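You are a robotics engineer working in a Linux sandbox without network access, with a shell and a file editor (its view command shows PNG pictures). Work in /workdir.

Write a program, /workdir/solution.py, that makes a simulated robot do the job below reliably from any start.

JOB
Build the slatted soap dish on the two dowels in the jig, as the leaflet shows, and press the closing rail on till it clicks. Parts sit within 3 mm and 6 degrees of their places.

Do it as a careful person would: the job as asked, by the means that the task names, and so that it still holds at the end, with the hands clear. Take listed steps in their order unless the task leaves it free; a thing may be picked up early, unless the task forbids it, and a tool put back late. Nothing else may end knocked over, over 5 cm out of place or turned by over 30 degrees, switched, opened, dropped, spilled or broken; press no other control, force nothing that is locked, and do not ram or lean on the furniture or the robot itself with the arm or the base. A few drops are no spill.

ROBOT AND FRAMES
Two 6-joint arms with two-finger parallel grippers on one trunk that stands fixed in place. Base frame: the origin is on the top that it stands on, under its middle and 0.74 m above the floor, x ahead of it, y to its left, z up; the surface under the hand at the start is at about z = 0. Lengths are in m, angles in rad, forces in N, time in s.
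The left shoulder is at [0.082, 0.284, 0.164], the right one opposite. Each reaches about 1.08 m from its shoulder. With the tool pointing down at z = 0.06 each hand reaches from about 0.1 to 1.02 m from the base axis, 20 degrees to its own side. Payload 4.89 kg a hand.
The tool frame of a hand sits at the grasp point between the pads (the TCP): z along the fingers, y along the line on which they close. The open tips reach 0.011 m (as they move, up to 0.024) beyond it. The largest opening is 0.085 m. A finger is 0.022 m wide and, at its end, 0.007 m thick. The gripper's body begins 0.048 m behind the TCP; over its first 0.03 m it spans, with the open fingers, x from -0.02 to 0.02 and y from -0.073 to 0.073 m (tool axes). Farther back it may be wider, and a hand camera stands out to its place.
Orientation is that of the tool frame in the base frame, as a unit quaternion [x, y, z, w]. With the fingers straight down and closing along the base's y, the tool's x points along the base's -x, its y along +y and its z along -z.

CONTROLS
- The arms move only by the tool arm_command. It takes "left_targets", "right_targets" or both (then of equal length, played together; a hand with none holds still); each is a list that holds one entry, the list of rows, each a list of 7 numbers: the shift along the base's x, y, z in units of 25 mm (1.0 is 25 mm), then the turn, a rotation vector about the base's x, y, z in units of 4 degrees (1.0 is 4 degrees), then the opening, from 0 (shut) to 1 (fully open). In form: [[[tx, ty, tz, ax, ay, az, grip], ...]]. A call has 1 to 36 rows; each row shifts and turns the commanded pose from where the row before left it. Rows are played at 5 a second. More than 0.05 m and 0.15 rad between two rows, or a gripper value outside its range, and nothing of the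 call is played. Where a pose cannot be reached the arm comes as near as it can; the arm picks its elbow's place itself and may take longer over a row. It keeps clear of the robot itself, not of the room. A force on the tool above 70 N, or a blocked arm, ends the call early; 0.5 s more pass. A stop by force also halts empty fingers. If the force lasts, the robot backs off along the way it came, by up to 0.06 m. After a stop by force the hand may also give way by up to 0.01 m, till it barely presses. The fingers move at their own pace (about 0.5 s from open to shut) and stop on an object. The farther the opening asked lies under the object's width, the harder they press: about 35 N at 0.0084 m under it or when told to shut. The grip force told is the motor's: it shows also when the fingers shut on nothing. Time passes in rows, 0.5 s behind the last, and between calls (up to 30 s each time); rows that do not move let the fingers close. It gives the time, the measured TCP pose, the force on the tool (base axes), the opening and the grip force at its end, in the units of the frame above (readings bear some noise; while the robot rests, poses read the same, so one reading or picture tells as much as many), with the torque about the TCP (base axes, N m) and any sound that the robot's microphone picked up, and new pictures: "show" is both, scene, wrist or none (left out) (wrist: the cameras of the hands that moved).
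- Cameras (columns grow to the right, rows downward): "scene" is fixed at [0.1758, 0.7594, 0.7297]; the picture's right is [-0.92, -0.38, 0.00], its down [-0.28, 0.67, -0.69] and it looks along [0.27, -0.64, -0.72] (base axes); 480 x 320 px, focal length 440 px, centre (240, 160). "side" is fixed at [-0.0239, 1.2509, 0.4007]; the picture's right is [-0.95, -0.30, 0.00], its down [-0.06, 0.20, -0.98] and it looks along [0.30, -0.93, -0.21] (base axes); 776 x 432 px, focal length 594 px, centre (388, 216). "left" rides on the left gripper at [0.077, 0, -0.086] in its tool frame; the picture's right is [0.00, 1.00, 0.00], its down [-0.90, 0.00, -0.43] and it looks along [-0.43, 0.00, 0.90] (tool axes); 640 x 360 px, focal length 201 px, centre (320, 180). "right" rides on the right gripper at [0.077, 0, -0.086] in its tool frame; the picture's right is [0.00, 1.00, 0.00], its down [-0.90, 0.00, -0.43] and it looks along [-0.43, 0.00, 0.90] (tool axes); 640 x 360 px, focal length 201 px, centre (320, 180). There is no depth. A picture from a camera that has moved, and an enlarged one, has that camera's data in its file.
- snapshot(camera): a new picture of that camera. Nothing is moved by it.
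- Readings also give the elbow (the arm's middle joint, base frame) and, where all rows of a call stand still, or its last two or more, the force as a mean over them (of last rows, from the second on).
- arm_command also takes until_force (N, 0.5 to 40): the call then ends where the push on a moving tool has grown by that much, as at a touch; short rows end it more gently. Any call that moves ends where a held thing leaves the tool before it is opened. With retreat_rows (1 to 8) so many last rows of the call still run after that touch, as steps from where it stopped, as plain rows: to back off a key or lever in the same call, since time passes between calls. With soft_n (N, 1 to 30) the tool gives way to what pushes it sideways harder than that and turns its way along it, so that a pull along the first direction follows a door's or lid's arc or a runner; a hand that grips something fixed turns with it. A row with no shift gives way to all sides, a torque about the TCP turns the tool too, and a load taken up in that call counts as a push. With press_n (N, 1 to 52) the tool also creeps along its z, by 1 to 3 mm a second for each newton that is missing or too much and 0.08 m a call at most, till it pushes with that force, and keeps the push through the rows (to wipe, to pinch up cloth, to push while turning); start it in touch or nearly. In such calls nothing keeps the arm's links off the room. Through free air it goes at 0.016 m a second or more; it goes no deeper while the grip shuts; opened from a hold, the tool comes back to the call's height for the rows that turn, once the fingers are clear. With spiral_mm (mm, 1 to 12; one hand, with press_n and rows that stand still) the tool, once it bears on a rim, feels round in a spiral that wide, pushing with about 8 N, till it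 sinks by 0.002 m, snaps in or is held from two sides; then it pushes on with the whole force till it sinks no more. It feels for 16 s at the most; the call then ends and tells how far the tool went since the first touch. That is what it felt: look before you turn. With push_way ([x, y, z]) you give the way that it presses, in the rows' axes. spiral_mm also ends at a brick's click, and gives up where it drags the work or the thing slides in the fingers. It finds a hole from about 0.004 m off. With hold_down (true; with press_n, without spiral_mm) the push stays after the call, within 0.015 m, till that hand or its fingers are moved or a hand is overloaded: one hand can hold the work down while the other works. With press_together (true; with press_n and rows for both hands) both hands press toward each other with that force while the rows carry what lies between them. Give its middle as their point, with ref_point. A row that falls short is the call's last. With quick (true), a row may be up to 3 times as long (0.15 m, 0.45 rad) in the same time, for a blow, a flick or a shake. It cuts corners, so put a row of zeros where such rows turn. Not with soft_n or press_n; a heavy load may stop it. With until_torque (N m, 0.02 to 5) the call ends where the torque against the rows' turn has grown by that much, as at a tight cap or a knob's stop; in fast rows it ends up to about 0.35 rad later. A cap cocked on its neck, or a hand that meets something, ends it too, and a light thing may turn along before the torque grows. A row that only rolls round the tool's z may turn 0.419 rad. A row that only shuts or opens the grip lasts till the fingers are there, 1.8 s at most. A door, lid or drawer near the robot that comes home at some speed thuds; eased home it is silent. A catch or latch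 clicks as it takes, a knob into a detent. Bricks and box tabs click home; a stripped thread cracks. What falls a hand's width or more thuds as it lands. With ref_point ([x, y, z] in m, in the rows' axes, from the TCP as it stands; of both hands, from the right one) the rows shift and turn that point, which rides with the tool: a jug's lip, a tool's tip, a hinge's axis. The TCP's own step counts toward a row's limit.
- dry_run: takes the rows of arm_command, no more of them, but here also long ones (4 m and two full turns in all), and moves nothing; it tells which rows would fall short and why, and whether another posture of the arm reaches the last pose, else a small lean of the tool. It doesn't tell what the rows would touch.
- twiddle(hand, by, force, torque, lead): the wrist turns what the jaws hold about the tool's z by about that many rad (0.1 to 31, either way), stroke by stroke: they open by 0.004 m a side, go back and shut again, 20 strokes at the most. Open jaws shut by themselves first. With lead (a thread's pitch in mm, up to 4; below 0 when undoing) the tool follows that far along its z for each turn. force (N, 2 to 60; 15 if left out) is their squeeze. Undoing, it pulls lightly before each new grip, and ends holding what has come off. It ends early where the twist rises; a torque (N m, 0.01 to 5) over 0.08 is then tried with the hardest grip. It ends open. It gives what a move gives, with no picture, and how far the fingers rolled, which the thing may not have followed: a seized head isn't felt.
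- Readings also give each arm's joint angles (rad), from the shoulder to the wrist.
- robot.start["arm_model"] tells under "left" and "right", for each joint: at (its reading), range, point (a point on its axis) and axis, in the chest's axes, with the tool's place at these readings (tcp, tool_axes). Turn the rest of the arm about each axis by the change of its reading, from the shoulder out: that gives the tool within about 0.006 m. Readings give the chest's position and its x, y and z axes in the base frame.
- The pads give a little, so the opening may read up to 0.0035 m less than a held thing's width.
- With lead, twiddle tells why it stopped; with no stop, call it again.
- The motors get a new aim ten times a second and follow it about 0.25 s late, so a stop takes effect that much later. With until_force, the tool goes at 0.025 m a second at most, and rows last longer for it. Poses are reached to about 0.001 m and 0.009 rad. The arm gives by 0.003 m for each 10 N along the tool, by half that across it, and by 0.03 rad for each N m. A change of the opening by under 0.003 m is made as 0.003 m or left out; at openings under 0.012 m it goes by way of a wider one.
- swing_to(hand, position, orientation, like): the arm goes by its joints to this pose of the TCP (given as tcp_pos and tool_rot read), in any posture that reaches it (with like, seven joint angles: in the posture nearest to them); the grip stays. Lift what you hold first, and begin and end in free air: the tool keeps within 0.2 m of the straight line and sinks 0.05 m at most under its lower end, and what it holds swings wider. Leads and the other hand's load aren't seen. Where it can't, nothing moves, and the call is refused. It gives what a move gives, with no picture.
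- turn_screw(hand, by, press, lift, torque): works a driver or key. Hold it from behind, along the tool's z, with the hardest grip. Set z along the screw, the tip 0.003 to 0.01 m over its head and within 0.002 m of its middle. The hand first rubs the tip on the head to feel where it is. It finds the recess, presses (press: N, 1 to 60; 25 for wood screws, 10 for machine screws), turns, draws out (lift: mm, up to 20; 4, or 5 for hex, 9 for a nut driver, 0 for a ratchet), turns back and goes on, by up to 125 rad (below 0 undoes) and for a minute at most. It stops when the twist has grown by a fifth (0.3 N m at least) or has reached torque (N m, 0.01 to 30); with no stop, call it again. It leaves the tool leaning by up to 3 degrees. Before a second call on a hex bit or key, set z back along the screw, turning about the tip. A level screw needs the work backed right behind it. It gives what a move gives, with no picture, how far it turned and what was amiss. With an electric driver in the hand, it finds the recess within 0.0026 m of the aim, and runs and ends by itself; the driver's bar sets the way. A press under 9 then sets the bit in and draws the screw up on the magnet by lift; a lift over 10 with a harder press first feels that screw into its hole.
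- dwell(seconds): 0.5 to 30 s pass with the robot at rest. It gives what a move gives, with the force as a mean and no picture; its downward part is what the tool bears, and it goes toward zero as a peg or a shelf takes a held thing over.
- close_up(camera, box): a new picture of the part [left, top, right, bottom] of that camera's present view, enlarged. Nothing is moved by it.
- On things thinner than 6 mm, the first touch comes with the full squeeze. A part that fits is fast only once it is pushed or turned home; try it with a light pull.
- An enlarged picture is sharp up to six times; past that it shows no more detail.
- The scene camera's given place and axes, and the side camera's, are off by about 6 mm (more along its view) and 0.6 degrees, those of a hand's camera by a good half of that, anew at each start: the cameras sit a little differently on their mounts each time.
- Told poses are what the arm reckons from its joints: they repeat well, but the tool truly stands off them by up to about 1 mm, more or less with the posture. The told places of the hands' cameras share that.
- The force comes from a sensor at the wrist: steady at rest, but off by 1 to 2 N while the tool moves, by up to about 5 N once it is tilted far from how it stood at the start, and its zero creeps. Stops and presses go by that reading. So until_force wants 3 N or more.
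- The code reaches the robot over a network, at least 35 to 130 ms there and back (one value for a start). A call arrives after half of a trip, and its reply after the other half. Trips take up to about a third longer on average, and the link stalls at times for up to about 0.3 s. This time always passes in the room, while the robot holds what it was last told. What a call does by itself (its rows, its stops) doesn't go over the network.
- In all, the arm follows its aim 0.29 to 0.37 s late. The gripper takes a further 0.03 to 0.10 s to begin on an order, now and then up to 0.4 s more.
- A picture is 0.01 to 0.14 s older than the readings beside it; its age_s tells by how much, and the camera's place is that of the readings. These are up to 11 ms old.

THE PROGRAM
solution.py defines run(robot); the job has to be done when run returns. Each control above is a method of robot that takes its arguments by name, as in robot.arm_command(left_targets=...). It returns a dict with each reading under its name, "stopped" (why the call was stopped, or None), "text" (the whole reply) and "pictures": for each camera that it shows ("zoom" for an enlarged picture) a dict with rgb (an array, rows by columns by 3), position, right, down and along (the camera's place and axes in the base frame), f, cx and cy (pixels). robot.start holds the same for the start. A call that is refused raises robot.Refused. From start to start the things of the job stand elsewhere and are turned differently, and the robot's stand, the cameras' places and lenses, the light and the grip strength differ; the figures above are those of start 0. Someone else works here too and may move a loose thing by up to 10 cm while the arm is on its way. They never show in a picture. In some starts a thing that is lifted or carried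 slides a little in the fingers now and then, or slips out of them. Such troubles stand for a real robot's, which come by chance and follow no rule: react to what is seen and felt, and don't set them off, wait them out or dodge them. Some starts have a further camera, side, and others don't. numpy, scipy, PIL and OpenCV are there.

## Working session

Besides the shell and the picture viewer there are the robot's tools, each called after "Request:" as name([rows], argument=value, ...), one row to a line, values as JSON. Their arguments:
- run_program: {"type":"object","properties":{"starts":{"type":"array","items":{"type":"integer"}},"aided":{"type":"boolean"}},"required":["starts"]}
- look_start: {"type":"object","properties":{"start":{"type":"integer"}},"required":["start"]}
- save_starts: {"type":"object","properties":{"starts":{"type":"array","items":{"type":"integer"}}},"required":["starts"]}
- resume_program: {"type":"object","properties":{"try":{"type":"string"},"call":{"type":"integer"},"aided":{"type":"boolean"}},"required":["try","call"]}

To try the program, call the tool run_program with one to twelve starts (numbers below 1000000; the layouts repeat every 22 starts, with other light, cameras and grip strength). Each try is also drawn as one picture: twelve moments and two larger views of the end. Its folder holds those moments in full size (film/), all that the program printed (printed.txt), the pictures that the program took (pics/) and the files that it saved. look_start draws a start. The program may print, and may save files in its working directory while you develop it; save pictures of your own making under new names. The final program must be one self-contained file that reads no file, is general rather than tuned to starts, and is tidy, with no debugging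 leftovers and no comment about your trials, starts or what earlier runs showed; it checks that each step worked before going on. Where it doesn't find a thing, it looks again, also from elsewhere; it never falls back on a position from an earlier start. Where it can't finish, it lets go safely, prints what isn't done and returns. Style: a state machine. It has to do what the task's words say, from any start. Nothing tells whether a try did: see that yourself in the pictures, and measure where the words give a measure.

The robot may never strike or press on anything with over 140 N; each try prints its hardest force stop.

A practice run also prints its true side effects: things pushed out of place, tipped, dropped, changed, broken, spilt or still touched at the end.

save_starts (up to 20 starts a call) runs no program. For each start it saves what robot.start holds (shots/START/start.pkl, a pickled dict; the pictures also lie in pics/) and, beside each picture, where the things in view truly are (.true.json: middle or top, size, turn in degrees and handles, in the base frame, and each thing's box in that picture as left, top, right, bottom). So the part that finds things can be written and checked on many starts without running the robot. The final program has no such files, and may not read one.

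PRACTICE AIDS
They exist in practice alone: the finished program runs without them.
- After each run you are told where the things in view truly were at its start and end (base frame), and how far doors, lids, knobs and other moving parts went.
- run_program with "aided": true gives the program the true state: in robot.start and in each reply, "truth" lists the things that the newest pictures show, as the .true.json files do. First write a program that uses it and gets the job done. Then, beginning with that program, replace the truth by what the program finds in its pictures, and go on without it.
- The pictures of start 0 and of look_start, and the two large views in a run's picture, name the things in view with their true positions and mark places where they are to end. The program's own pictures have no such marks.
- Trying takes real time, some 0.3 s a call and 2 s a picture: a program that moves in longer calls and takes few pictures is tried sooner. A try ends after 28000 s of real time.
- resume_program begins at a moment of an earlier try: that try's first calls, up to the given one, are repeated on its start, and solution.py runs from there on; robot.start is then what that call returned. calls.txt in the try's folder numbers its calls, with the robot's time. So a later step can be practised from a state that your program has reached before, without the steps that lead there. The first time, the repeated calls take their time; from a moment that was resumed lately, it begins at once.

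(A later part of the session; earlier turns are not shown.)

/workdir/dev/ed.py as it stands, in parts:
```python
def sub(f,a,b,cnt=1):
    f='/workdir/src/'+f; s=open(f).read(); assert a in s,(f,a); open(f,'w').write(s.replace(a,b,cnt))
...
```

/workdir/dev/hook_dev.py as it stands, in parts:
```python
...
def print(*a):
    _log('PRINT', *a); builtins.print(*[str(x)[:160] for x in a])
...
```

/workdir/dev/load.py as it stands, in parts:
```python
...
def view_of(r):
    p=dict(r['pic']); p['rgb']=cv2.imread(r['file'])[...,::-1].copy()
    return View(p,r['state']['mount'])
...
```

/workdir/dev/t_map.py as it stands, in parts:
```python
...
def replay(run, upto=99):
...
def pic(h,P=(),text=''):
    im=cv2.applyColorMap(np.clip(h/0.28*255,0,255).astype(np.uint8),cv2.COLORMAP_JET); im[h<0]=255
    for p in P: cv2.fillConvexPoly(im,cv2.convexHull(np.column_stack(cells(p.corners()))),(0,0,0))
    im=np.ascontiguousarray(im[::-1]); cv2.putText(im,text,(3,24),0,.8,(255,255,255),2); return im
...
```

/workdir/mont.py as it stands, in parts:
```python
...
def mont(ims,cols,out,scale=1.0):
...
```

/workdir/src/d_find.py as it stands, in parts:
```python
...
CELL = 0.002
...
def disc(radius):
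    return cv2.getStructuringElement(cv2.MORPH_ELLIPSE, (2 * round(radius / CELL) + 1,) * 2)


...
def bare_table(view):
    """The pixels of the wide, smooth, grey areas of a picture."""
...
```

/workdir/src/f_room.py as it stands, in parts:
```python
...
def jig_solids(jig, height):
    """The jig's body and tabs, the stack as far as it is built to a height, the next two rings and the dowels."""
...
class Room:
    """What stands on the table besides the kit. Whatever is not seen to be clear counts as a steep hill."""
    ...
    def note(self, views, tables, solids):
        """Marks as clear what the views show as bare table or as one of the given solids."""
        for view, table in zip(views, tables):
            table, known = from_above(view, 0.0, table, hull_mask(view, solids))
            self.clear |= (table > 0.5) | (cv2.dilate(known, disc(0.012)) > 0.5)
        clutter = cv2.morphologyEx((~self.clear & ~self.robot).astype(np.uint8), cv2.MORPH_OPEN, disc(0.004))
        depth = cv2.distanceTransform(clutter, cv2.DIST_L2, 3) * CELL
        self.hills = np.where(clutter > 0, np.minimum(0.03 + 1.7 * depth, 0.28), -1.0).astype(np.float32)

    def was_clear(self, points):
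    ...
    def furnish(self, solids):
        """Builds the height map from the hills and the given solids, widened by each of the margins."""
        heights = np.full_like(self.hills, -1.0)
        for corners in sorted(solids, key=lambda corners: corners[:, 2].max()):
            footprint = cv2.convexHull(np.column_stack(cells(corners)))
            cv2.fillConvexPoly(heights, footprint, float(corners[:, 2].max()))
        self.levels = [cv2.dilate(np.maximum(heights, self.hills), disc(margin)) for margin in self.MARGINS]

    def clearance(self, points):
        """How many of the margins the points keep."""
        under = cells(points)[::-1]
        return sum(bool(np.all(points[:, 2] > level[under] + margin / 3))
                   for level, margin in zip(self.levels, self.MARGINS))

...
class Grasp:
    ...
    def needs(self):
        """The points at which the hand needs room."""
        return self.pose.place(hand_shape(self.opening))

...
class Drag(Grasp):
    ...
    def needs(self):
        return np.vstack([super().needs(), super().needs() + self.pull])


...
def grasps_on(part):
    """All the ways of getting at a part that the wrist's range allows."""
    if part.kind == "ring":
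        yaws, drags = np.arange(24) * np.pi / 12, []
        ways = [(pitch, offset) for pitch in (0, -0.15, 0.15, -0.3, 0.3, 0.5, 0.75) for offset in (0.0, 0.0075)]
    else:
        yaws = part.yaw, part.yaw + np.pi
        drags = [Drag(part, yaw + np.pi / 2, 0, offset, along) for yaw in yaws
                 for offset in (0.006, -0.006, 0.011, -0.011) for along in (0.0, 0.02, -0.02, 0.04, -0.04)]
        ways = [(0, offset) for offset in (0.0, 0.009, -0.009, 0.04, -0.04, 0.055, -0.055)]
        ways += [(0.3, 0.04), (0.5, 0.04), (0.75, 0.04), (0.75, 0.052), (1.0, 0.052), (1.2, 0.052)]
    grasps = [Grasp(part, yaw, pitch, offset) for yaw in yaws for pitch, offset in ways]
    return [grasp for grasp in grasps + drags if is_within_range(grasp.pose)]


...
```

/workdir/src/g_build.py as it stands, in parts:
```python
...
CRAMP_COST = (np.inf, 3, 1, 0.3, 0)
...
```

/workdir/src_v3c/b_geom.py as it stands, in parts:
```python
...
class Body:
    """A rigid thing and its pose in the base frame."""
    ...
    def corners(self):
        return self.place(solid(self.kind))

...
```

```bash
cd /workdir; cat src/d_find.py src/e_hand.py
```

```text
# ---------------------------------------------------------------- finding things on the table

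CELL = 0.002
GRID = np.stack(np.meshgrid(np.arange(-0.25, 0.9, CELL), np.arange(-0.55, 0.8, CELL)), -1)
FLAT = np.eye(3)
ON_EDGE = turn([np.pi / 2, 0, 0])


def cells(points):
    """The grid's columns and rows under some points."""
    nearest = np.round((points[:, :2] - GRID[0, 0]) / CELL)
    return tuple(np.clip(nearest, 0, np.array(GRID.shape[1::-1]) - 1).astype(np.int32).T)


def disc(radius):
    return cv2.getStructuringElement(cv2.MORPH_ELLIPSE, (2 * round(radius / CELL) + 1,) * 2)


def from_above(view, z, *images):
    """Lays images of a view onto the grid, as if all in them were at height z; unseen cells are 0."""
    pixels = view.camera.project(np.dstack([GRID, np.full(GRID.shape[:2], z)])).astype(np.float32)
    return [cv2.remap(image.astype(np.float32), pixels, None, cv2.INTER_LINEAR) for image in images]


def hull_mask(view, solids):
    """The pixels that some convex solids cover."""
    mask = np.zeros(view.warmth.shape, np.uint8)
    for corners in solids:
        cv2.fillConvexPoly(mask, cv2.convexHull(np.round(view.camera.project(corners)).astype(np.int32)), 1)
    return mask > 0


def bare_table(view):
    """The pixels of the wide, smooth, grey areas of a picture."""
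    level = np.log(cv2.GaussianBlur(view.rgb.mean(2), (0, 0), 1.0) + 0.1)
    smooth = (np.hypot(*np.gradient(level)) < 0.02) & (np.abs(cv2.GaussianBlur(view.warmth, (0, 0), 1.0)) < 0.035)
    smooth = cv2.morphologyEx(smooth.astype(np.uint8), cv2.MORPH_OPEN, np.ones((3, 3)))
    _, labels, stats, _ = cv2.connectedComponentsWithStats(smooth, connectivity=4)
    areas = stats[:, cv2.CC_STAT_AREA]
    brightness = np.bincount(labels.ravel(), view.rgb[..., 1].ravel()) / np.maximum(areas, 1)
    areas = np.where((np.abs(brightness - 1) < 0.4) & (np.arange(len(areas)) > 0), areas, 0)
    return cv2.dilate((areas > 0.2 * areas.max())[labels].astype(np.uint8), np.ones((5, 5))) > 0


def wood(view, kind):
    """The pixels that have the colour of a slat or of a rail."""
    if kind == "slat":
        return (view.warmth > 0.09) & (view.yellowness > 0.42)
    return (view.warmth > 0.16) & (view.yellowness < 0.42)


def resting(kind, xy, yaw, floor=0.0, lie=FLAT):
    """A part that lies on a level surface."""
    rot = turn(yaw * UP) @ lie
    return Body(kind, np.array([*xy[:2], floor - (solid(kind) @ rot[2]).min()]), rot, 1.0)


def ring_seeds(view, floor):
    """Rings where a picture shows small, dark brown spots."""
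    blue, warmth, seen = from_above(view, floor + 0.005, view.rgb[..., 2], view.warmth, np.ones(view.warmth.shape))
    core = disc(0.006) / disc(0.006).sum()
    around = disc(0.018) - np.pad(disc(0.014), 2)
    behind = cv2.filter2D(blue, -1, around) / np.maximum(cv2.filter2D(seen, -1, around), 1e-3)
    shade = cv2.filter2D(blue, -1, core) / np.maximum(behind, 1e-3)
    warmth = cv2.filter2D(warmth, -1, core)
    shade[(cv2.erode(seen, disc(0.010)) < 1) | (warmth < 0.03) | (warmth > 0.18)] = 1.0
    return [resting("ring", xy, 0.0, floor) for xy in GRID[(shade < 0.7) & (shade == cv2.erode(shade, disc(0.010)))]]


def bar_seeds(view, kind, floor, shown=True, least=0.7):
    """Bars where a patch of their colour is as long as they are, or at least that share of it."""
    length, width, height = SIZE[kind]
    area = length * width / CELL ** 2
    mask = (from_above(view, floor + height / 2, wood(view, kind) & shown)[0] > 0.5).astype(np.uint8)
    _, labels, stats, _ = cv2.connectedComponentsWithStats(mask)
    seeds = []
    for label in np.flatnonzero(np.abs(stats[:, cv2.CC_STAT_AREA] / area - 2.0) < 1.7):
        points = GRID[labels == label]
        while len(points) > 0.3 * area:
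            options = []
            for yaw in np.linspace(0, np.pi, 60, endpoint=False):
                local = points @ turn(yaw * UP)[:2, :2]
                across = np.linspace(local[:, 1].min(), local[:, 1].max(), 40)
                weights = np.exp(-2 * ((local[:, 1] - across[:, None]) / width) ** 2).sum(1)
                options.append((weights.max(), yaw, np.abs(local[:, 1] - across[weights.argmax()]) < 0.8 * width))
            _, yaw, taken = max(options, key=lambda option: option[0])
            way = heading(yaw)[:2]
            hidden = length - np.ptp(points[taken] @ way)
            if -0.35 * length < hidden < (1 - least) * length:
                shifts = (-hidden / 2, hidden / 2) if hidden > 0.015 else (0.0,)
                seeds += [resting(kind, points[taken].mean(0) + shift * way, yaw, floor) for shift in shifts]
            points = points[~taken]
    return seeds


def leaning(view, bar, end, rise):
    """A bar that a picture would show along the same line, but with one end (1 or -1) raised."""
    half = SIZE[bar.kind][0] / 2
    low, high = bar.place([[-end * half, 0, 0], [end * half, 0, 0]])
    x, y, z = view.camera.on_plane(view.camera.project(high), low[2] + rise) - low
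    rot = turn(np.arctan2(y, x) * UP) @ turn([0, -np.arctan2(z, np.hypot(x, y)), 0])
    return Body(bar.kind, low + half * rot[:, 0], rot)


def has_colour(view, part):
    """Whether the picture shows the part's colour within its outline."""
    inside = view.camera.project(part.place(np.vstack([0.75 * solid(part.kind), 0.55 * solid(part.kind)])))
    if part.kind == "ring":
        return 0.035 < np.median(sample(view.warmth, inside)) < 0.19 and np.median(sample(view.rgb[..., 2], inside)) < 0.9
    return sample(wood(view, part.kind), inside).mean() > 0.45


def identify(view, guess):
    """Fits a part that lies about where it is guessed: flat, else tipped over, else leaning. None if there is none."""
    kind, floor = guess.kind, max(guess.bottom, 0.0)
    flat = resting(kind, guess.pos, guess.yaw, floor)
    yaws = guess.yaw + np.arange(4 if kind == "ring" else 1) * np.pi / 4
    lies = [(0.0, flat, ON_TABLE)] + [(0.15, resting(kind, guess.pos, yaw, floor, ON_EDGE), ON_TABLE) for yaw in yaws]
    if kind != "ring":
        seeds = [guess] + [leaning(view, flat, end, rise) for end in (-1, 1) for rise in (0.02, 0.05)]
        lies += [(0.2, seed, LEANING) for seed in seeds]
    best, best_score = None, 0.0
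    for handicap, seed, freedom in lies:
        if best_score < 1 - handicap:
            part = fit(seed, [view], trace_part, freedom, (0.010, 0.007, 0.004, 0.002, 0.001))
            if freedom is LEANING and abs(part.bottom) < 0.012:
                part.pos = view.camera.on_plane(view.camera.project(part.pos), part.pos[2] - part.bottom)
            if part.support > max(0.55, best_score + handicap) and part.bottom > -0.001 and has_colour(view, part):
                best, best_score = part, part.support - handicap
    return best


def table_around(view, table, body, corners, gap):
    """The share of the points at some distance round a solid's outline that are seen to be bare table."""
    points, normals = silhouette(view.camera, body, corners)
    pixels = view.camera.project(body.place(points)) + normals * gap * view.camera.scale(body.pos)
    return np.mean(sample(table, pixels) * view.contains(pixels))


def rings_on(view, body, size, floor):
    """The rings that lie on a level rectangle about a body's middle."""
    rings = [identify(view, seed) for seed in ring_seeds(view, floor) if body.spans(seed.pos, size)]
    return [ring for ring in rings if ring and ring.support > 0.6]


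def evidence_needed(part, was_clear):
    """Less is asked of a bar that lies level, and of a part in a place where nothing else can be."""
    if part.kind != "ring" and part.lies_level:
        return 1.35 if was_clear else 1.95
    return 1.7 if was_clear else 2.2


def find_parts(view, table, was_clear, built):
    """The loose parts that a picture shows whole, told by their outline and by the bare table round them."""
    shown = ~hull_mask(view, built)
    seeds = [seed for seed in ring_seeds(view, 0.0) if sample(shown, view.camera.project([seed.pos]))[0]]
    parts = []
    for seed in seeds + bar_seeds(view, "slat", 0.0, shown) + bar_seeds(view, "rail", 0.0, shown):
        part = identify(view, seed) if table_around(view, table, seed, solid(seed.kind), 0.010) > 0.15 else None
        if part is None or not view.contains(view.camera.project(part.corners()), 1).all():
            continue
        evidence = 1.5 * part.support + table_around(view, table, part, solid(part.kind), 0.010)
        if evidence > evidence_needed(part, was_clear(part.corners())):
            parts.append(part)
    bars = [part for part in parts if part.kind != "ring" and part.lies_level]
    parts = [part for part in parts if part.kind != "ring" or not any(bar.spans(part.pos, SIZE[bar.kind]) for bar in bars)]
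    return parts + [ring for bar in bars for ring in rings_on(view, bar, SIZE[bar.kind], bar.top)]


def find_strays(view, kind, jig, stack):
    """The parts of a kind that lie on or against the jig, or on the stack in it."""
    if kind == "ring":
        rings = rings_on(view, jig, JIG_SIZE, JIG_SIZE[2]) + rings_on(view, jig, SIZE["rail"], stack[:, 2].max())
        dowels = jig.place([[side * DOWEL_OFFSET, 0, 0] for side in (-1, 1)])
        return [ring for ring in rings if np.linalg.norm((dowels - ring.pos)[:, :2], axis=1).min() > 0.009]
    seeds = [seed for floor in (0.0, JIG_SIZE[2], stack[:, 2].max())
             for seed in bar_seeds(view, kind, floor, ~hull_mask(view, [stack]), 0.35)
             if jig.spans(seed.pos, JIG_SIZE if floor else (0.32, 0.2))]
    bars = [identify(view, seed) for seed in seeds]
    return [bar for bar in bars if bar and not jig.spans(bar.corners(), np.add(SIZE["rail"], 0.016)).all()]


def find_jigs(view, table):
    """The rails that a picture shows sunk in a jig, with two dowels standing in them."""
    jigs = []
    for seed in bar_seeds(view, "rail", BASE_TOP - SIZE["rail"][2] / 2):
        jig = Body("jig", seed.pos, turn(wrap(seed.yaw, -np.pi / 2, np.pi) * UP))
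        is_whole = view.contains(view.camera.project(jig.place(frame_corners()))).all()
        if is_whole and table_around(view, table, jig, base_solid(), 0.008) < 0.35:
            jigs.append(fit(jig, [view], trace_jig, ON_TABLE, (0.008, 0.004, 0.002)))
    return [jig for jig in jigs if jig.support > 0.5]


def most_borne_out(jigs):
    """Of the sightings of a jig, the one that most others agree with."""
    def agreement(jig):
        return jig.support + sum(other.support for other in jigs if np.linalg.norm(other.pos - jig.pos) < 0.012)

    return max(jigs, key=agreement, default=None)


def tint_at(view, ring):
    """How strongly brown a picture is on the near side of a ring's place: a ring is dull beside slats and rails."""
    wall = ring.place(np.vstack([circle(0.0062, z) for z in (-0.001, 0.003)]))
    near = wall[(wall - ring.pos)[:, :2] @ (view.camera.pos - ring.pos)[:2] > 0]
    return np.median(sample(view.rgb[..., 0] - view.rgb[..., 2], view.camera.project(near)))


def is_same(part, other):
    """Whether two sightings are of one part."""
    if part.kind == "ring":
        return other.kind == "ring" and np.linalg.norm(other.pos - part.pos) < 0.014
    is_parallel = abs(wrap(other.yaw - part.yaw, 0.0, np.pi)) < 0.35
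    return other.kind == part.kind and is_parallel and part.spans(other.pos, (0.1, 0.026))


def distinct(parts):
    """Of sightings of the same part, the best one."""
    kept = []
    for part in sorted(parts, key=lambda part: -part.support):
        if not any(is_same(part, other) for other in kept):
            kept.append(part)
    return kept


# ---------------------------------------------------------------- the arm

class Setback(Exception):
    """A step that did not go as planned."""


@dataclass
class Pose:
    """A pose of the tool. At yaw 0 its camera is on the robot's side; pitch leans the hand toward its heading."""
    pos: np.ndarray
    yaw: float = 0.0
    pitch: float = 0.0

    @property
    def rot(self):
        return turn(self.yaw * UP) @ np.diag([-1.0, 1.0, -1.0]) @ turn([0, self.pitch, 0])

    @property
    def neutral_yaw(self):
        """The yaw at which the wrist's last joint is in the middle of its range."""
        x, y, _ = self.pos - 0.25 * self.rot[:, 2] - ARM_BASE
        return np.arctan2(y, x) + np.arcsin(min(WRIST_OFFSET / np.hypot(x, y), 0.9))

    @property
    def radius(self):
        return np.linalg.norm((self.pos - ARM_BASE)[:2])

    def unwound(self):
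        """The same pose, with its yaw told within the wrist's range."""
        return replace(self, yaw=wrap(self.yaw, self.neutral_yaw))

    def outside(self, radius):
        """The nearest pose that is at least this far from the axis of the arm's base."""
        return self.shifted((self.pos - ARM_BASE) * [1, 1, 0] * max(radius / self.radius - 1, 0))

    def at_height(self, z):
        return replace(self, pos=np.array([*self.pos[:2], z]))

    def shifted(self, shift):
        return replace(self, pos=self.pos + shift)

    def place(self, points):
        return points @ self.rot.T + self.pos


def route(start, goal):
    """Poses that lead from start to goal, straight but for a bend round the arm's base."""
    count = 1 + int(np.linalg.norm(goal.pos - start.pos) / 0.06 + abs(goal.yaw - start.yaw) / 1.0)
    ends = [[*pose.pos, pose.yaw, pose.pitch, min(pose.radius, 0.3)] for pose in (start, goal)]
    return [Pose(np.array(pos), yaw, pitch).outside(radius) for *pos, yaw, pitch, radius in np.linspace(*ends, count + 1)[1:]]


class Hand:
    """One arm with its gripper and its camera."""

    def __init__(self, robot, side):
        self.robot = robot
        self.side = side
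        self.mount = np.zeros(6)
        self.offset = np.zeros(3)
        self.heard_click = False
        self.note(robot.start)
        self.opening = min(self.width, FULL_OPENING)

    def note(self, reading):
        self.reading = reading
        self.heard_click |= any(line.startswith("heard") and ("snap" in line or "click" in line)
                                for line in reading.get("text", "").splitlines())
        self.pos = reading[f"{self.side}_tcp_pos"] + self.offset
        self.rot = Rotation.from_quat(reading[f"{self.side}_tool_rot"]).as_matrix()

    @property
    def width(self):
        return self.reading[f"{self.side}_grip_width"]

    @property
    def force(self):
        return np.array(self.reading[f"{self.side}_force"], float)

    @property
    def pose(self):
        rot = self.rot
        return Pose(self.pos, np.arctan2(-rot[0, 1], rot[1, 1]), np.arctan2(rot[2, 0], -rot[2, 2])).unwound()

    def row(self, shift=(0, 0, 0), spin=(0, 0, 0)):
        return [float(v) for v in (*np.divide(shift, SHIFT_UNIT), *np.divide(spin, TURN_UNIT),
                                   self.opening / FULL_OPENING)]

    def rows(self, poses, stride, twist=0.13):
        """Rows that lead through the poses, none longer than stride (m) or twist (rad)."""
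        pos, rot, rows = self.pos, self.rot, []
        for pose in poses:
            shift, spin = pose.pos - pos, turn_between(pose.rot, rot)
            count = int(np.ceil(max(np.linalg.norm(shift) / stride, np.linalg.norm(spin) / twist, 1)))
            rows += [self.row(shift / count, spin / count)] * count
            pos, rot = pose.pos, pose.rot
        return rows

    def play(self, rows, **options):
        """Plays rows and tells why they were stopped, or None."""
        for first in range(0, len(rows), 36):
            targets = {f"{self.side}_targets": [rows[first:first + 36]]}
            self.note(self.robot.arm_command(**targets, show="none", **options))
            if self.reading["stopped"]:
                return self.reading["stopped"]
        return None

    def can_reach(self, poses):
        reply = self.robot.dry_run(**{f"{self.side}_targets": [self.rows(poses, 1.0, 3.0)]})
        return reply["text"].startswith("every row is in reach")

    def move(self, *poses):
        """Moves through free air."""
        goal = poses[-1]
        for way in (poses, [goal]):
            stopped = self.play(self.rows(way, 0.04))
            if stopped:
                raise Setback(stopped)
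            if np.linalg.norm(goal.pos - self.pos) < 0.005 and np.linalg.norm(turn_between(goal.rot, self.rot)) < 0.05:
                return
        raise Setback("the arm fell short of its goal")

    def feel(self, shift, force, stride=0.005):
        """Shifts slowly and tells whether something resisted with the given force before the end."""
        count = int(np.ceil(np.linalg.norm(shift) / stride)) or 1
        stopped = self.play([self.row(shift / count)] * count, until_force=force)
        if stopped and "force" not in stopped:
            raise Setback(stopped)
        return bool(stopped)

    def settle(self, pos, rot):
        """Takes out what is left of the way to a pose, in the whole steps by which the arm's aim moves."""
        for share in (1.0, 0.85, 0.75):
            axes = self.rot
            shift = (pos - self.pos) @ axes / SHIFT_STEP
            shift = np.round(shift) * (np.abs(shift) * share > [0.5, 0.5, 1.0]) * SHIFT_STEP
            spin = turn_between(rot, axes) @ axes / TURN_STEP
            spin = np.round(spin) * (np.abs(spin) * share > [1.0, 1.0, 0.5]) * TURN_STEP
            if not shift.any() and not spin.any():
                return
            count = 1 + int(max(np.linalg.norm(shift) / 0.02, np.linalg.norm(spin) / 0.1))
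            stopped = self.play([self.row(axes @ shift / count, axes @ spin / count)] * count + [self.row()])
            if stopped:
                raise Setback(stopped)

    def set_opening(self, opening):
        self.opening = min(opening, FULL_OPENING)
        self.play([self.row()] * 2)

    def picture(self, frame):
        """An enlarged picture. Its camera's pose also renews the tool's, so that both are in one frame."""
        reply = self.robot.close_up(camera=self.side, box=[float(edge) for edge in frame])
        view = View(reply["pictures"]["zoom"], self.mount)
        self.rot = Rotation.from_matrix(view.told.axes @ CAMERA_AXES.T).as_matrix()
        self.pos = view.told.pos - self.rot @ CAMERA_AT
        self.offset += 0.2 * (self.pos - self.reading[f"{self.side}_tcp_pos"] - self.offset)
        return view

    def look(self, points, margin):
        """A view, as enlarged as it can be, of some points with a margin (m) round them."""
        camera = Camera(self.pos + self.rot @ CAMERA_AT, self.rot @ CAMERA_AXES, 200.0, np.array([320.0, 180.0]))
        camera = camera.corrected(self.mount)
        pixels = camera.project(points)
        half = np.ptp(pixels, axis=0) / 2 + margin * max(camera.scale(point) for point in points) + 3
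        half = camera.centre * np.clip((half / camera.centre).max(), 1 / 6, 1)
        middle = np.clip((pixels.min(0) + pixels.max(0)) / 2, half, 2 * camera.centre - half)
        return self.picture([*(middle - half), *(middle + half)])

    def into_tool_frame(self, body):
        return replace(body, pos=(body.pos - self.pos) @ self.rot, rot=self.rot.T @ body.rot)

    def into_base_frame(self, body):
        return replace(body, pos=self.pos + self.rot @ body.pos, rot=self.rot @ body.rot)
```

```bash
cd /workdir; cat src/c_edges.py; cat dev/load.py dev/t_map.py; ls dev runs | head -150
```

```text
# ---------------------------------------------------------------- outlines in pictures

class View:
    """A picture, white-balanced on its grey surfaces, with the camera that took it."""

    def __init__(self, picture, mount):
        axes = np.column_stack([picture["right"], picture["down"], picture["along"]])
        self.told = Camera(np.array(picture["position"], float), Rotation.from_matrix(axes).as_matrix(),
                           picture["f"], np.array([picture["cx"], picture["cy"]]) - 0.5)
        self.camera = self.told.corrected(mount)
        rgb = cv2.GaussianBlur(picture["rgb"].astype(np.float32), (0, 0), 0.7)
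        sample = rgb[::4, ::4].reshape(-1, 3)
        grey = sample[(np.ptp(sample, axis=1) < 0.25 * sample.max(1)) & (sample.min(1) > 50)]
        white = np.median(grey, axis=0) if len(grey) > 100 else np.full(3, 128.0, np.float32)
        self.rgb = rgb / white
        red, green, blue = cv2.split(self.rgb)
        self.warmth = (red - blue) / (red + green + blue + 0.15)
        self.darkness = -0.25 * np.log(red + 0.25)
        self.yellowness = (green - blue) / np.maximum(red - blue, 0.02)

    def contrast(self, kind):
        """An image in which a thing of this kind is brighter than what lies round it."""
        if kind == "ring":
            return self.darkness + 2 * np.minimum(self.warmth, 0.1)
        return self.warmth * np.clip((self.yellowness - 0.25) / 0.17, 0, 1) if kind == "slat" else self.warmth

    def contains(self, pixels, margin=0.0):
        high = np.array(self.rgb.shape[1::-1]) - 1 - margin
        return np.all((pixels >= margin) & (pixels <= high), axis=-1)


def sample(image, pixels):
    return map_coordinates(np.asarray(image, np.float32), [pixels[..., 1], pixels[..., 0]], order=1, mode="nearest")


def hull_of(pixels):
    return cv2.convexHull(pixels.astype(np.float32), returnPoints=False)[:, 0]


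def covered(pixels, corners, margin=0.0):
    """Which pixels lie within the convex hull of some corner pixels, widened by a margin."""
    hull = corners[hull_of(corners)]
    sides = np.roll(hull, -1, 0) - hull
    normals = np.column_stack([sides[:, 1], -sides[:, 0]]) / (np.linalg.norm(sides, axis=1)[:, None] + 1e-9)
    return np.all(pixels @ normals.T - np.sum(hull * normals, 1) < margin, axis=-1)


def silhouette(camera, body, corners):
    """Evenly spaced points (body frame) on a convex solid's outline, and its outward normals in the picture."""
    pixels = camera.project(body.place(corners))
    first = hull_of(pixels)
    second = np.roll(first, -1)
    sides = pixels[second] - pixels[first]
    lengths = np.linalg.norm(sides, axis=1) + 1e-9
    ends = np.cumsum(lengths)
    count = int(np.clip(ends[-1] / 2.5, 24, 300))
    along = (np.arange(count) + 0.5) / count * ends[-1]
    side = np.searchsorted(ends, along)
    share = (1 - (ends[side] - along) / lengths[side])[:, None]
    normals = np.column_stack([sides[side, 1], -sides[side, 0]]) / lengths[side, None]
    return corners[first[side]] * (1 - share) + corners[second[side]] * share, normals


@dataclass
class Edges:
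    """Points of a body's outline, each with the edge that was found for it in a picture."""
    points: np.ndarray
    normals: np.ndarray
    found: np.ndarray
    clear: np.ndarray

    def misfit(self, camera, body, halo):
        """How far the outline lies outside the edges (m), given how far blur makes the thing seem to reach."""
        gaps = np.sum((camera.project(body.place(self.points)) - self.found) * self.normals, 1)
        return gaps / camera.scale(body.pos) + halo


def find_edges(image, camera, body, points, normals, reach):
    """Looks along each normal, as far as reach (m), for the step from the thing to its background."""
    pixels = camera.project(body.place(points))
    span = max(reach * camera.scale(body.pos), 2.0)
    offsets = np.arange(-np.ceil(span) - 3, np.ceil(span) + 3.1, 0.5)
    lines = pixels[:, None] + offsets[None, :, None] * normals[:, None]
    tangents = normals[:, None, ::-1] * [1, -1]
    profiles = np.mean([sample(image, lines + t * tangents) for t in (-1.2, 0.0, 1.2)], axis=0)
    slopes = -2 * gaussian_filter1d(profiles, 1.6, axis=1, order=1, mode="nearest")
    preference = np.where(np.abs(offsets) <= span, 1 - 0.5 * (offsets / span) ** 2, 0)
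    best = np.clip(np.argmax(slopes * preference, axis=1), 1, len(offsets) - 2)
    before, peak, after = (slopes[np.arange(len(best)), best + k] for k in (-1, 0, 1))
    shift = np.clip(0.5 * (before - after) / np.minimum(before - 2 * peak + after, -1e-9), -1, 1)
    found = pixels + (offsets[best] + 0.5 * shift)[:, None] * normals
    return Edges(points, normals, found, peak > 0.008)


def solve(residuals, count, tolerance, prior):
    """Robust least squares over count small parameters, which prior (1 / their spread) holds near zero."""
    x = np.zeros(count)
    base = residuals(x)
    jacobian = np.column_stack([(residuals(step) - base) / 1e-5 for step in np.eye(count) * 1e-5])
    for _ in range(5):
        gaps = base + jacobian @ x
        weights = 1 / (1 + (gaps / tolerance) ** 2) ** 2 / tolerance ** 2
        normal = jacobian.T @ (jacobian * weights[:, None]) + np.diag(np.square(prior))
        x = -np.linalg.solve(normal, jacobian.T @ (weights * base))
    return x


def trace_part(view, part, reach, shown=None):
    """The edges of a part; shown tells which points (base frame) nothing hides."""
    points, normals = silhouette(view.camera, part, solid(part.kind))
    keep = view.contains(view.camera.project(part.place(points)), 2)
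    if shown is not None:
        keep &= shown(part.place(points))
    return find_edges(view.contrast(part.kind), view.camera, part, points[keep], normals[keep], reach)


def trace_jig(view, jig, reach):
    """The edges of the base rail and its dowels."""
    camera = view.camera
    solids = [base_solid(), dowel_solid(-1), dowel_solid(1)]
    margin = 0.002 * camera.scale(jig.pos)
    points, normals = [], []
    for corners in solids:
        rim, outward = silhouette(camera, jig, corners)
        pixels = camera.project(jig.place(rim))
        keep = view.contains(pixels, 2)
        for other in solids:
            if other is not corners:
                keep &= ~covered(pixels, camera.project(jig.place(other)), margin)
        points.append(rim[keep])
        normals.append(outward[keep])
    return find_edges(view.warmth, camera, jig, np.vstack(points), np.vstack(normals), reach)


def fit(body, views, trace, freedom, reaches):
    """Fits a body's pose to its edges in the views.

    The rows of freedom are the motions (shift, turn) that are open to it, each as large as
    it is likely to be. The result's support is the share of its outline that the edges bear out.
    """
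    freedom = np.asarray(freedom, float)
    sizes = np.linalg.norm(freedom, axis=1)
    ways = freedom / sizes[:, None]
    pixel = 1 / min(view.camera.scale(body.pos) for view in views)
    for reach in reaches:
        edges = [(view.camera, trace(view, body, reach)) for view in views]
        if sum(e.clear.sum() for _, e in edges) < 10:
            return replace(body, support=0.0)

        def residuals(x):
            trial = body.moved(x[1:] @ ways)
            return np.concatenate([e.misfit(camera, trial, x[0])[e.clear] for camera, e in edges])

        step = solve(residuals, len(ways) + 1, max(reach / 2.5, 0.6 * pixel), 1 / np.append(0.6 * pixel, sizes))
        body, halo = body.moved(step[1:] @ ways), np.clip(step[0], -max(0.0005, 0.5 * pixel), 1.6 * pixel)
    near = [e.clear & (np.abs(e.misfit(camera, body, halo)) < max(0.0004, pixel)) for camera, e in edges]
    return replace(body, support=float(np.concatenate(near).mean()))


ANY_WAY = np.diag([0.01, 0.01, 0.01, 0.05, 0.05, 0.2])
UPRIGHT = ANY_WAY[[0, 1, 2, 5]]
ON_TABLE = ANY_WAY[[0, 1, 5]]
LEANING = np.diag([0.01, 0.01, 0.01, 0.2, 0.2, 0.2])


def calibrate(views, jig):
    """Finds how the camera sits on its mount, and the jig's pose, from views of the jig from several sides."""
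    seen = []
    for view in views:
        own = fit(jig, [view], trace_jig, UPRIGHT, (0.012, 0.008, 0.004, 0.002))
        own = fit(own, [view], trace_jig, ANY_WAY, (0.002, 0.001, 0.0007))
        if own.support > 0.6:
            seen.append((view.told, trace_jig(view, own, 0.0007)))
    if len(seen) < 5:
        return np.zeros(6), replace(jig, support=0.0)
    mount, halo = np.zeros(6), 0.0
    for tolerance in (0.01, 0.003, 0.001, 0.0005, 0.0004):

        def residuals(x):
            trial = jig.moved(x[6:12])
            return np.concatenate([e.misfit(told.corrected(mount + x[:6]), trial, halo + x[12])[e.clear]
                                   for told, e in seen])

        step = solve(residuals, 13, tolerance, np.full(13, 20.0))
        mount, jig, halo = mount + step[:6], jig.moved(step[6:12]), halo + step[12]
    return mount, replace(jig, support=float(np.mean(np.abs(residuals(np.zeros(13))) < 0.0005)))
import pickle,glob,time,sys
sys.path.insert(0,'/workdir')
from mont import mont
for _f in sorted(glob.glob('/workdir/src/[a-y]_*.py')): exec(compile(open(_f).read(),_f,'exec'))
np.set_printoptions(precision=2,suppress=True,linewidth=150)
def recs(run):
    R=pickle.load(open(f'/workdir/runs/{run}/rec.pkl','rb'))
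    F=sorted(glob.glob(f'/workdir/runs/{run}/pics/*_zoom.png'),key=lambda f:int(f.split('/')[-1].split('_')[0]))
    for r,f in zip(R,F):
        r['file']=f; st=r['state']
        for k in ('held','part','jig'): st[k]=Body(**st[k]) if st[k] else None
    return R
def view_of(r):
    p=dict(r['pic']); p['rgb']=cv2.imread(r['file'])[...,::-1].copy()
    return View(p,r['state']['mount'])
def hand_of(r):
    class Rb: start=r['read']
    h=Hand(Rb,'left'); h.mount=r['state']['mount']
    p=r['pic']; h.rot=Rotation.from_matrix(np.column_stack([p['right'],p['down'],p['along']])@CAMERA_AXES.T).as_matrix(); h.pos=p['position']-h.rot@CAMERA_AT
    return h
def draw(r,v,bodies=(),edges=None,text=''):
    im=cv2.imread(r['file'])
    for b,c in zip(bodies,[(0,255,0),(255,0,255),(255,255,0)]*20):
        if b is None: continue
        px=v.camera.project(b.corners()); cv2.polylines(im,[np.round(px[hull_of(px)]*16).astype(np.int32)],True,c,1,cv2.LINE_AA,4)
    if edges is not None:
        for f,c in zip(edges.found,edges.clear): cv2.circle(im,tuple(int(x) for x in np.round(f)),1,(0,255,255) if c else (0,0,255),-1)
    cv2.putText(im,text,(3,14),0,.5,(0,255,255)); return im
exec(open('dev/load.py').read())
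def replay(run, upto=99):
    R=recs(run); room=Room(); i=0; out=[]
    while i<len(R) and len(out)<upto:
        st=R[i]['state']
        if st['name']=='survey' and st['jig'] is not None and st['mount'].any():
            V=[view_of(r) for r in R[i:i+6]]; T=[bare_table(v) for v in V]; jig=st['jig']
            fx=jig_solids(jig,BASE_TOP+st['step']//3*0.018)
            P=[p for v,t in zip(V,T) for p in find_parts(v,t,room.was_clear,fx[2:])]
            P=[p for p in distinct(P) if not jig.spans(p.pos,JIG_SIZE)]
            room.note(V,T,fx+[p.corners() for p in P]); out.append((i,room.hills.copy(),P,jig,room.clear.copy())); i+=6
        else: i+=1
    return R,out
def pic(h,P=(),text=''):
    im=cv2.applyColorMap(np.clip(h/0.28*255,0,255).astype(np.uint8),cv2.COLORMAP_JET); im[h<0]=255
    for p in P: cv2.fillConvexPoly(im,cv2.convexHull(np.column_stack(cells(p.corners()))),(0,0,0))
    im=np.ascontiguousarray(im[::-1]); cv2.putText(im,text,(3,24),0,.8,(255,255,255),2); return im
if __name__=='__main__' and len(sys.argv)>1:
    R,out=replay(sys.argv[1]); pickle.dump([(i,h,[p.__dict__ for p in P],c) for i,h,P,j,c in out],open('/tmp/maps.pkl','wb'))
    ims=[pic(h,P,str(i)) for i,h,P,j,c in [out[0]]+out[-3:]]
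    mont(ims,4,'/tmp/m.png',.56)
    i,h,P,j,c=out[-1]; print([(p.kind,np.round(p.pos*1e3),p.support) for p in P])
    mont([draw(r,view_of(r),P) for r in (R[i+4],R[i-8+5])],2,'/tmp/m2.png',1)
    a=cv2.imread('/tmp/m.png'); b=cv2.imread('/tmp/m2.png'); w=max(a.shape[1],b.shape[1])
    cv2.imwrite('/tmp/m.png',np.vstack([np.pad(x,((0,0),(0,w-x.shape[1]),(0,0))) for x in (a,b)]))
dev:
cases.py
e1.py
e2.py
e3.py
e4.py
e5.py
e6.py
e7.py
ed.py
hook_chaos.py
hook_dev.py
hook_path.py
hook_perch.py
hook_probe.py
lg.sh
lib0.py
load.py
mkres.py
t_ab.py
t_ab2.py
t_app.py
t_cal.py
t_cand.py
t_cmp.py
t_col.py
t_con.py
t_find.py
t_ins.py
t_m.py
t_map.py
t_pitch.py
t_rep.py
t_s.py
t_shape.py
t_shape2.py
t_shape3.py
t_str.py
t_sur.py
t_tab.py
t_x.py

runs:
003_start0
004_start0
005_start0
006_start6
007_start6
008_start6
009_start0
009_start1
009_start10
009_start11
009_start2
009_start3
009_start4
009_start5
009_start6
009_start7
009_start8
009_start9
010_start8
011_start0
012_start0
013_start1
013_start2
013_start3
013_start4
013_start5
013_start6
014_start0
015_start4
015_start6
016_start12
016_start3
016_start7
016_start8
017_start116
017_start117
017_start118
017_start119
017_start120
017_start121
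017_start122
017_start124
018_start12
018_start3
018_start7
018_start8
019_start12
019_start3
019_start7
019_start8
020_start110
020_start111
020_start112
020_start113
020_start115
020_start123
021_start125
021_start126
021_start127
021_start128
021_start129
021_start130
021_start131
021_start136
022_start0
022_start127
023_start115
023_start127
023_start2
023_start5
```

```bash
cd /workdir; cat > dev/t_hill.py <<'EOF'
exec(open('dev/t_map.py').read().split("if __name__")[0])
ims=[]
for run in sys.argv[1:]:
    R,out=replay(run,1); i,h,P,j,c=out[0]
    ims.append(pic(h,P,run))
    if run==sys.argv[1]:
        vs=[]
        for r in R[i:i+6]:
            v=view_of(r); im=cv2.imread(r['file']); t=bare_table(v); im[t]=(im[t]*0.6+np.array([0,90,0])).astype(np.uint8); vs.append(im)
        mont(vs,2,'/tmp/m2.png',.8)
mont(ims,4,'/tmp/m.png',.6)
EOF
python3 dev/t_hill.py 023_start115 021_start127 021_start125 021_start126; cat mont.py; ls shots | head -30; ls shots/5
```

```text
import sys,cv2,numpy as np
def mont(ims,cols,out,scale=1.0):
    h=max(i.shape[0] for i in ims);w=max(i.shape[1] for i in ims)
    rows=(len(ims)+cols-1)//cols
    W=np.zeros((h*rows,w*cols,3),np.uint8)
    for k,i in enumerate(ims):
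        if i.ndim==2: i=np.dstack([i]*3)
        W[(k//cols)*h:(k//cols)*h+i.shape[0],(k%cols)*w:(k%cols)*w+i.shape[1]]=i
    if scale!=1: W=cv2.resize(W,None,fx=scale,fy=scale,interpolation=cv2.INTER_AREA)
    cv2.imwrite(out,W)
if __name__=='__main__':
    ims=[]
    for f in sys.argv[4:]:
        i=cv2.imread(f); cv2.putText(i,f.split('/')[-1][:-4],(3,14),0,.5,(0,255,255)); ims.append(i)
    mont(ims,int(sys.argv[2]),sys.argv[1],float(sys.argv[3]))
0
1
10
11
12
13
14
15
16
17
18
19
2
20
21
22
23
3
4
5
6
7
8
9
pics
start.pkl
```

View /tmp/m.png

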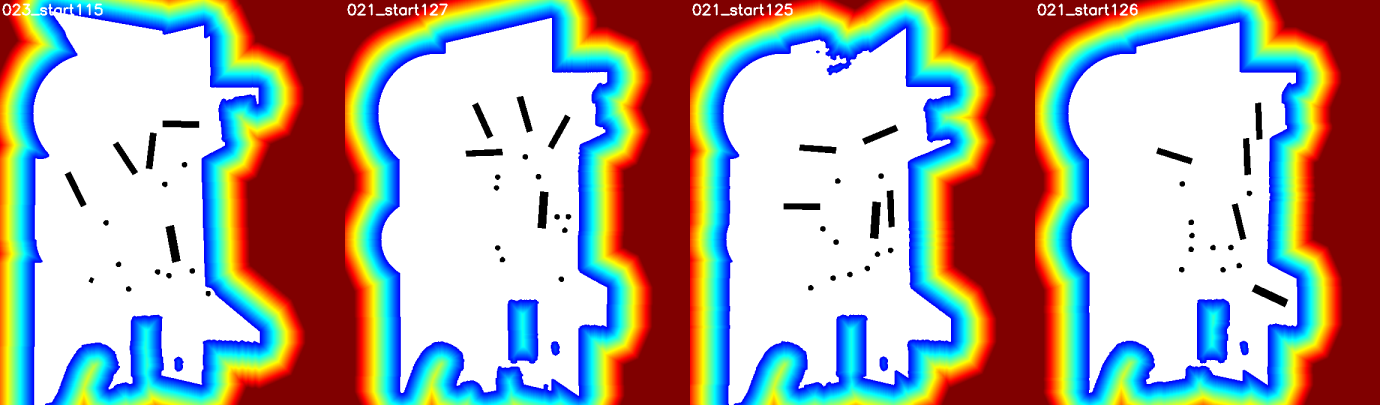

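View /tmp/m2.png

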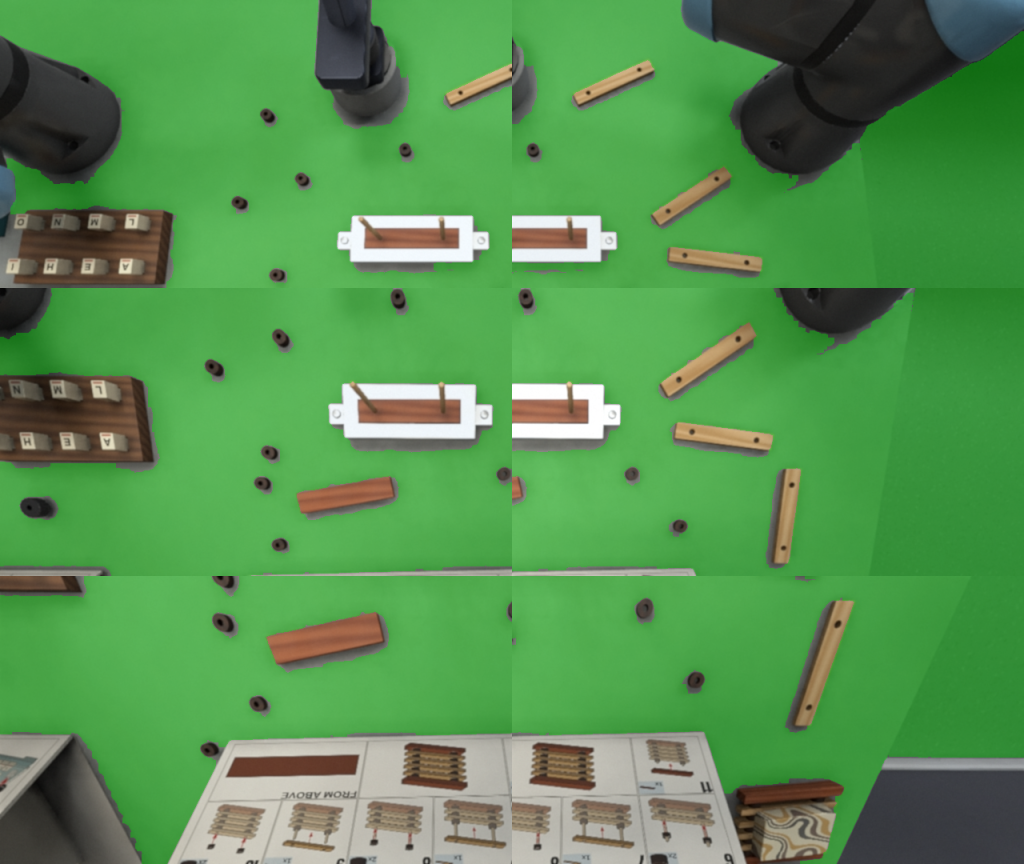

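```bash
cd /workdir; cp -r src src_v4a; cat > /tmp/e.py <<'EOF'
exec(open('/workdir/dev/ed.py').read())
sub('f_room.py','''        ways = [(pitch, offset) for pitch in (0, -0.15, 0.15, -0.3, 0.3, 0.5, 0.75) for offset in (0.0, 0.0075)]
''','''        ways = [(0, 0.0), (0, 0.0075), (0.15, 0.0), (-0.15, 0.0)]
        ways += [(pitch, -0.0055 * np.sign(pitch)) for pitch in (0.15, -0.15, 0.3, -0.3, 0.5, 0.75)]
''')
sub('f_room.py','''        depth = cv2.distanceTransform(clutter, cv2.DIST_L2, 3) * CELL
        self.hills = np.where(clutter > 0, np.minimum(0.03 + 1.7 * depth, 0.28), -1.0).astype(np.float32)
''','''        total = np.cumsum(clutter, axis=1, dtype=float)
        depth = (total - np.maximum.accumulate(total * (clutter == 0), axis=1)) * CELL
        self.hills = np.where(clutter > 0, np.minimum(0.03 + 1.7 * depth, 0.28), -1.0).astype(np.float32)
''')
EOF
python3 /tmp/e.py
cat > dev/t_first.py <<'EOF'
# caches the first calibrated survey of each layout
exec(open('dev/t_map.py').read().split("if __name__")[0])
import os
C={}
for d in sorted(glob.glob('runs/017_*')+glob.glob('runs/02[01]_*')):
    run=os.path.basename(d)
    try:
        R,out=replay(run,1); i,h,P,j,c=out[0]
    except Exception as e: print(run,e); continue
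    C[run]=([p.__dict__ for p in P],j.__dict__,c); print(run,len(P),flush=True)
pickle.dump(C,open('/tmp/first.pkl','wb'))
EOF
time python3 dev/t_first.py
```

```text
017_start116 7
017_start117 list index out of range
017_start118 list index out of range
017_start119 11
017_start120 15
017_start121 list index out of range
017_start122 12
017_start124 list index out of range
020_start110 15
020_start111 15
020_start112 15
020_start113 15
020_start115 15
020_start123 15
021_start125 15
021_start126 15
021_start127 15
021_start128 15
021_start129 14
021_start130 15
021_start131 15
021_start136 15
real	2m2.330s
user	1m57.721s
sys	0m8.365s
```

```bash
cd /workdir; cat > dev/t_cost.py <<'EOF'
exec(open('dev/load.py').read())
C=pickle.load(open('/tmp/first.pkl','rb'))
def hills(room,mode):
    clutter = cv2.morphologyEx((~room.clear & ~room.robot).astype(np.uint8), cv2.MORPH_OPEN, disc(0.004))
    if mode==0: depth=cv2.distanceTransform(clutter, cv2.DIST_L2, 3)*CELL
    else:
        total = np.cumsum(clutter, axis=1, dtype=float)
        depth = (total - np.maximum.accumulate(total * (clutter == 0), axis=1)) * CELL
    room.hills=np.where(clutter > 0, np.minimum(0.03 + 1.7 * depth, 0.28), -1.0).astype(np.float32)
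for run,(P,j,c) in C.items():
    if run.startswith('017'): continue
    P=[Body(**p) for p in P]; j=Body(**j); room=Room(); room.clear=c
    res=[]
    for mode in (0,1):
        hills(room,mode); out=[]
        for p in P:
            room.furnish(jig_solids(j,0.092)+[o.corners() for o in P if o is not p and (o.kind!='ring' or p.kind!='ring')])
            G=sorted(grasps_on(p),key=lambda g:g.awkwardness); best=(np.inf,None)
            for g in G:
                if g.awkwardness>best[0]: break
                cost=g.awkwardness+CRAMP_COST[room.clearance(g.needs())]
                if cost<best[0]: best=(cost,g)
            out.append(best)
        res.append(out)
    print(run,[(p.kind,np.round(p.pos[:2]*1e3).tolist(),round(a[0],1),round(b[0],1),b[1] and (round(b[1].yaw,1),b[1].pitch,b[1].offset)) for p,a,b in zip(P,*res) if max(a[0],b[0])>0.9],flush=True)
EOF
time python3 dev/t_cost.py
```

```text
020_start110 [('slat', [69.0, 217.0], np.float64(5.3), np.float64(5.3), (np.float64(1.7), 0, -0.04)), ('ring', [389.0, -171.0], np.float64(0.0), np.float64(6.6), (np.float64(4.2), -0.3, np.float64(0.0055)))]
020_start111 [('slat', [263.0, 112.0], np.float64(6.5), np.float64(6.5), (np.float64(4.3), 0.3, 0.04)), ('slat', [459.0, 147.0], np.float64(0.6), np.float64(1.0), (np.float64(1.4), 0, 0.0)), ('rail', [252.0, 323.0], np.float64(5.3), np.float64(5.3), (np.float64(6.2), 0, 0.04))]
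020_start112 [('slat', [76.0, 229.0], np.float64(5.8), np.float64(5.8), (np.float64(5.2), 0, 0.055)), ('ring', [341.0, -157.0], np.float64(0.0), np.float64(4.8), (np.float64(4.5), -0.15, 0.0))]
020_start113 [('slat', [210.0, 442.0], np.float64(6.2), np.float64(6.2), (np.float64(0.5), 0.3, 0.04)), ('slat', [472.0, 450.0], np.float64(0.3), np.float64(1.0), (np.float64(4.9), 0, 0.0)), ('slat', [80.0, 258.0], np.float64(6.2), np.float64(6.2), (np.float64(5.8), 0.3, 0.04))]
020_start115 [('ring', [442.0, -179.0], inf, inf, None), ('slat', [166.0, 271.0], np.float64(6.1), np.float64(6.1), (np.float64(5.3), 0, 0.055))]
020_start123 [('slat', [269.0, 206.0], np.float64(1.3), np.float64(1.3), (np.float64(4.9), 0, -0.009)), ('slat', [267.0, 404.0], np.float64(5.3), np.float64(5.3), (np.float64(2.1), 0, -0.04))]
021_start125 [('slat', [175.0, 302.0], np.float64(6.2), np.float64(6.2), (np.float64(6.2), 0.3, 0.04)), ('ring', [236.0, -8.0], np.float64(3.0), np.float64(3.0), (np.float64(0.3), 0, 0.0)), ('rail', [366.0, 65.0], np.float64(3.0), np.float64(3.0), (np.float64(1.5), 0, 0.0)), ('slat', [418.0, 103.0], np.float64(1.0), np.float64(1.0), (np.float64(1.6), 0, 0.0))]
021_start126 [('ring', [270.0, 57.0], np.float64(1.0), np.float64(1.0), (np.float64(0.0), 0, 0.0)), ('slat', [214.0, 279.0], np.float64(5.3), np.float64(5.3), (np.float64(6.0), 0, 0.04))]
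021_start127 [('slat', [213.0, 289.0], np.float64(5.3), np.float64(5.3), (np.float64(0.0), 0, 0.04)), ('rail', [408.0, 98.0], np.float64(7.8), np.float64(7.8), (np.float64(4.6), 0.5, 0.04)), ('slat', [208.0, 397.0], np.float64(6.8), np.float64(6.8), (np.float64(5.1), 0.5, 0.04))]
021_start128 [('ring', [383.0, 146.0], np.float64(3.0), np.float64(3.0), (np.float64(3.1), 0, 0.0))]
021_start129 [('ring', [274.0, 55.0], np.float64(1.0), np.float64(1.0), (np.float64(0.0), 0, 0.0)), ('rail', [460.0, 170.0], np.float64(0.3), np.float64(1.0), (np.float64(1.4), 0, 0.0)), ('slat', [145.0, 305.0], np.float64(6.2), np.float64(6.2), (np.float64(5.8), 0.3, 0.04))]
021_start130 [('ring', [225.0, 2.0], np.float64(3.0), np.float64(3.0), (np.float64(0.0), 0, 0.0)), ('slat', [195.0, 250.0], np.float64(5.3), np.float64(5.3), (np.float64(1.2), 0, -0.04)), ('slat', [256.0, 370.0], np.float64(5.3), np.float64(5.3), (np.float64(0.2), 0, 0.04))]
021_start131 [('ring', [416.0, 112.0], np.float64(1.0), np.float64(1.0), (np.float64(2.4), 0, 0.0)), ('ring', [398.0, 163.0], np.float64(1.0), np.float64(1.0), (np.float64(3.4), 0, 0.0)), ('rail', [409.0, 17.0], np.float64(1.0), np.float64(1.0), (np.float64(1.2), 0, 0.0)), ('slat', [263.0, 332.0], np.float64(5.3), np.float64(5.3), (np.float64(0.2), 0, 0.04))]
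021_start136 [('ring', [322.0, -207.0], np.float64(0.0), np.float64(4.4), (np.float64(3.7), -0.15, 0.0)), ('rail', [377.0, 173.0], np.float64(3.0), np.float64(6.1), (np.float64(1.9), 0, 0.055)), ('slat', [264.0, 413.0], np.float64(6.2), np.float64(6.2), (np.float64(1.5), 0.3, 0.04))]
real	0m47.477s
user	0m47.291s
sys	0m0.389s
```

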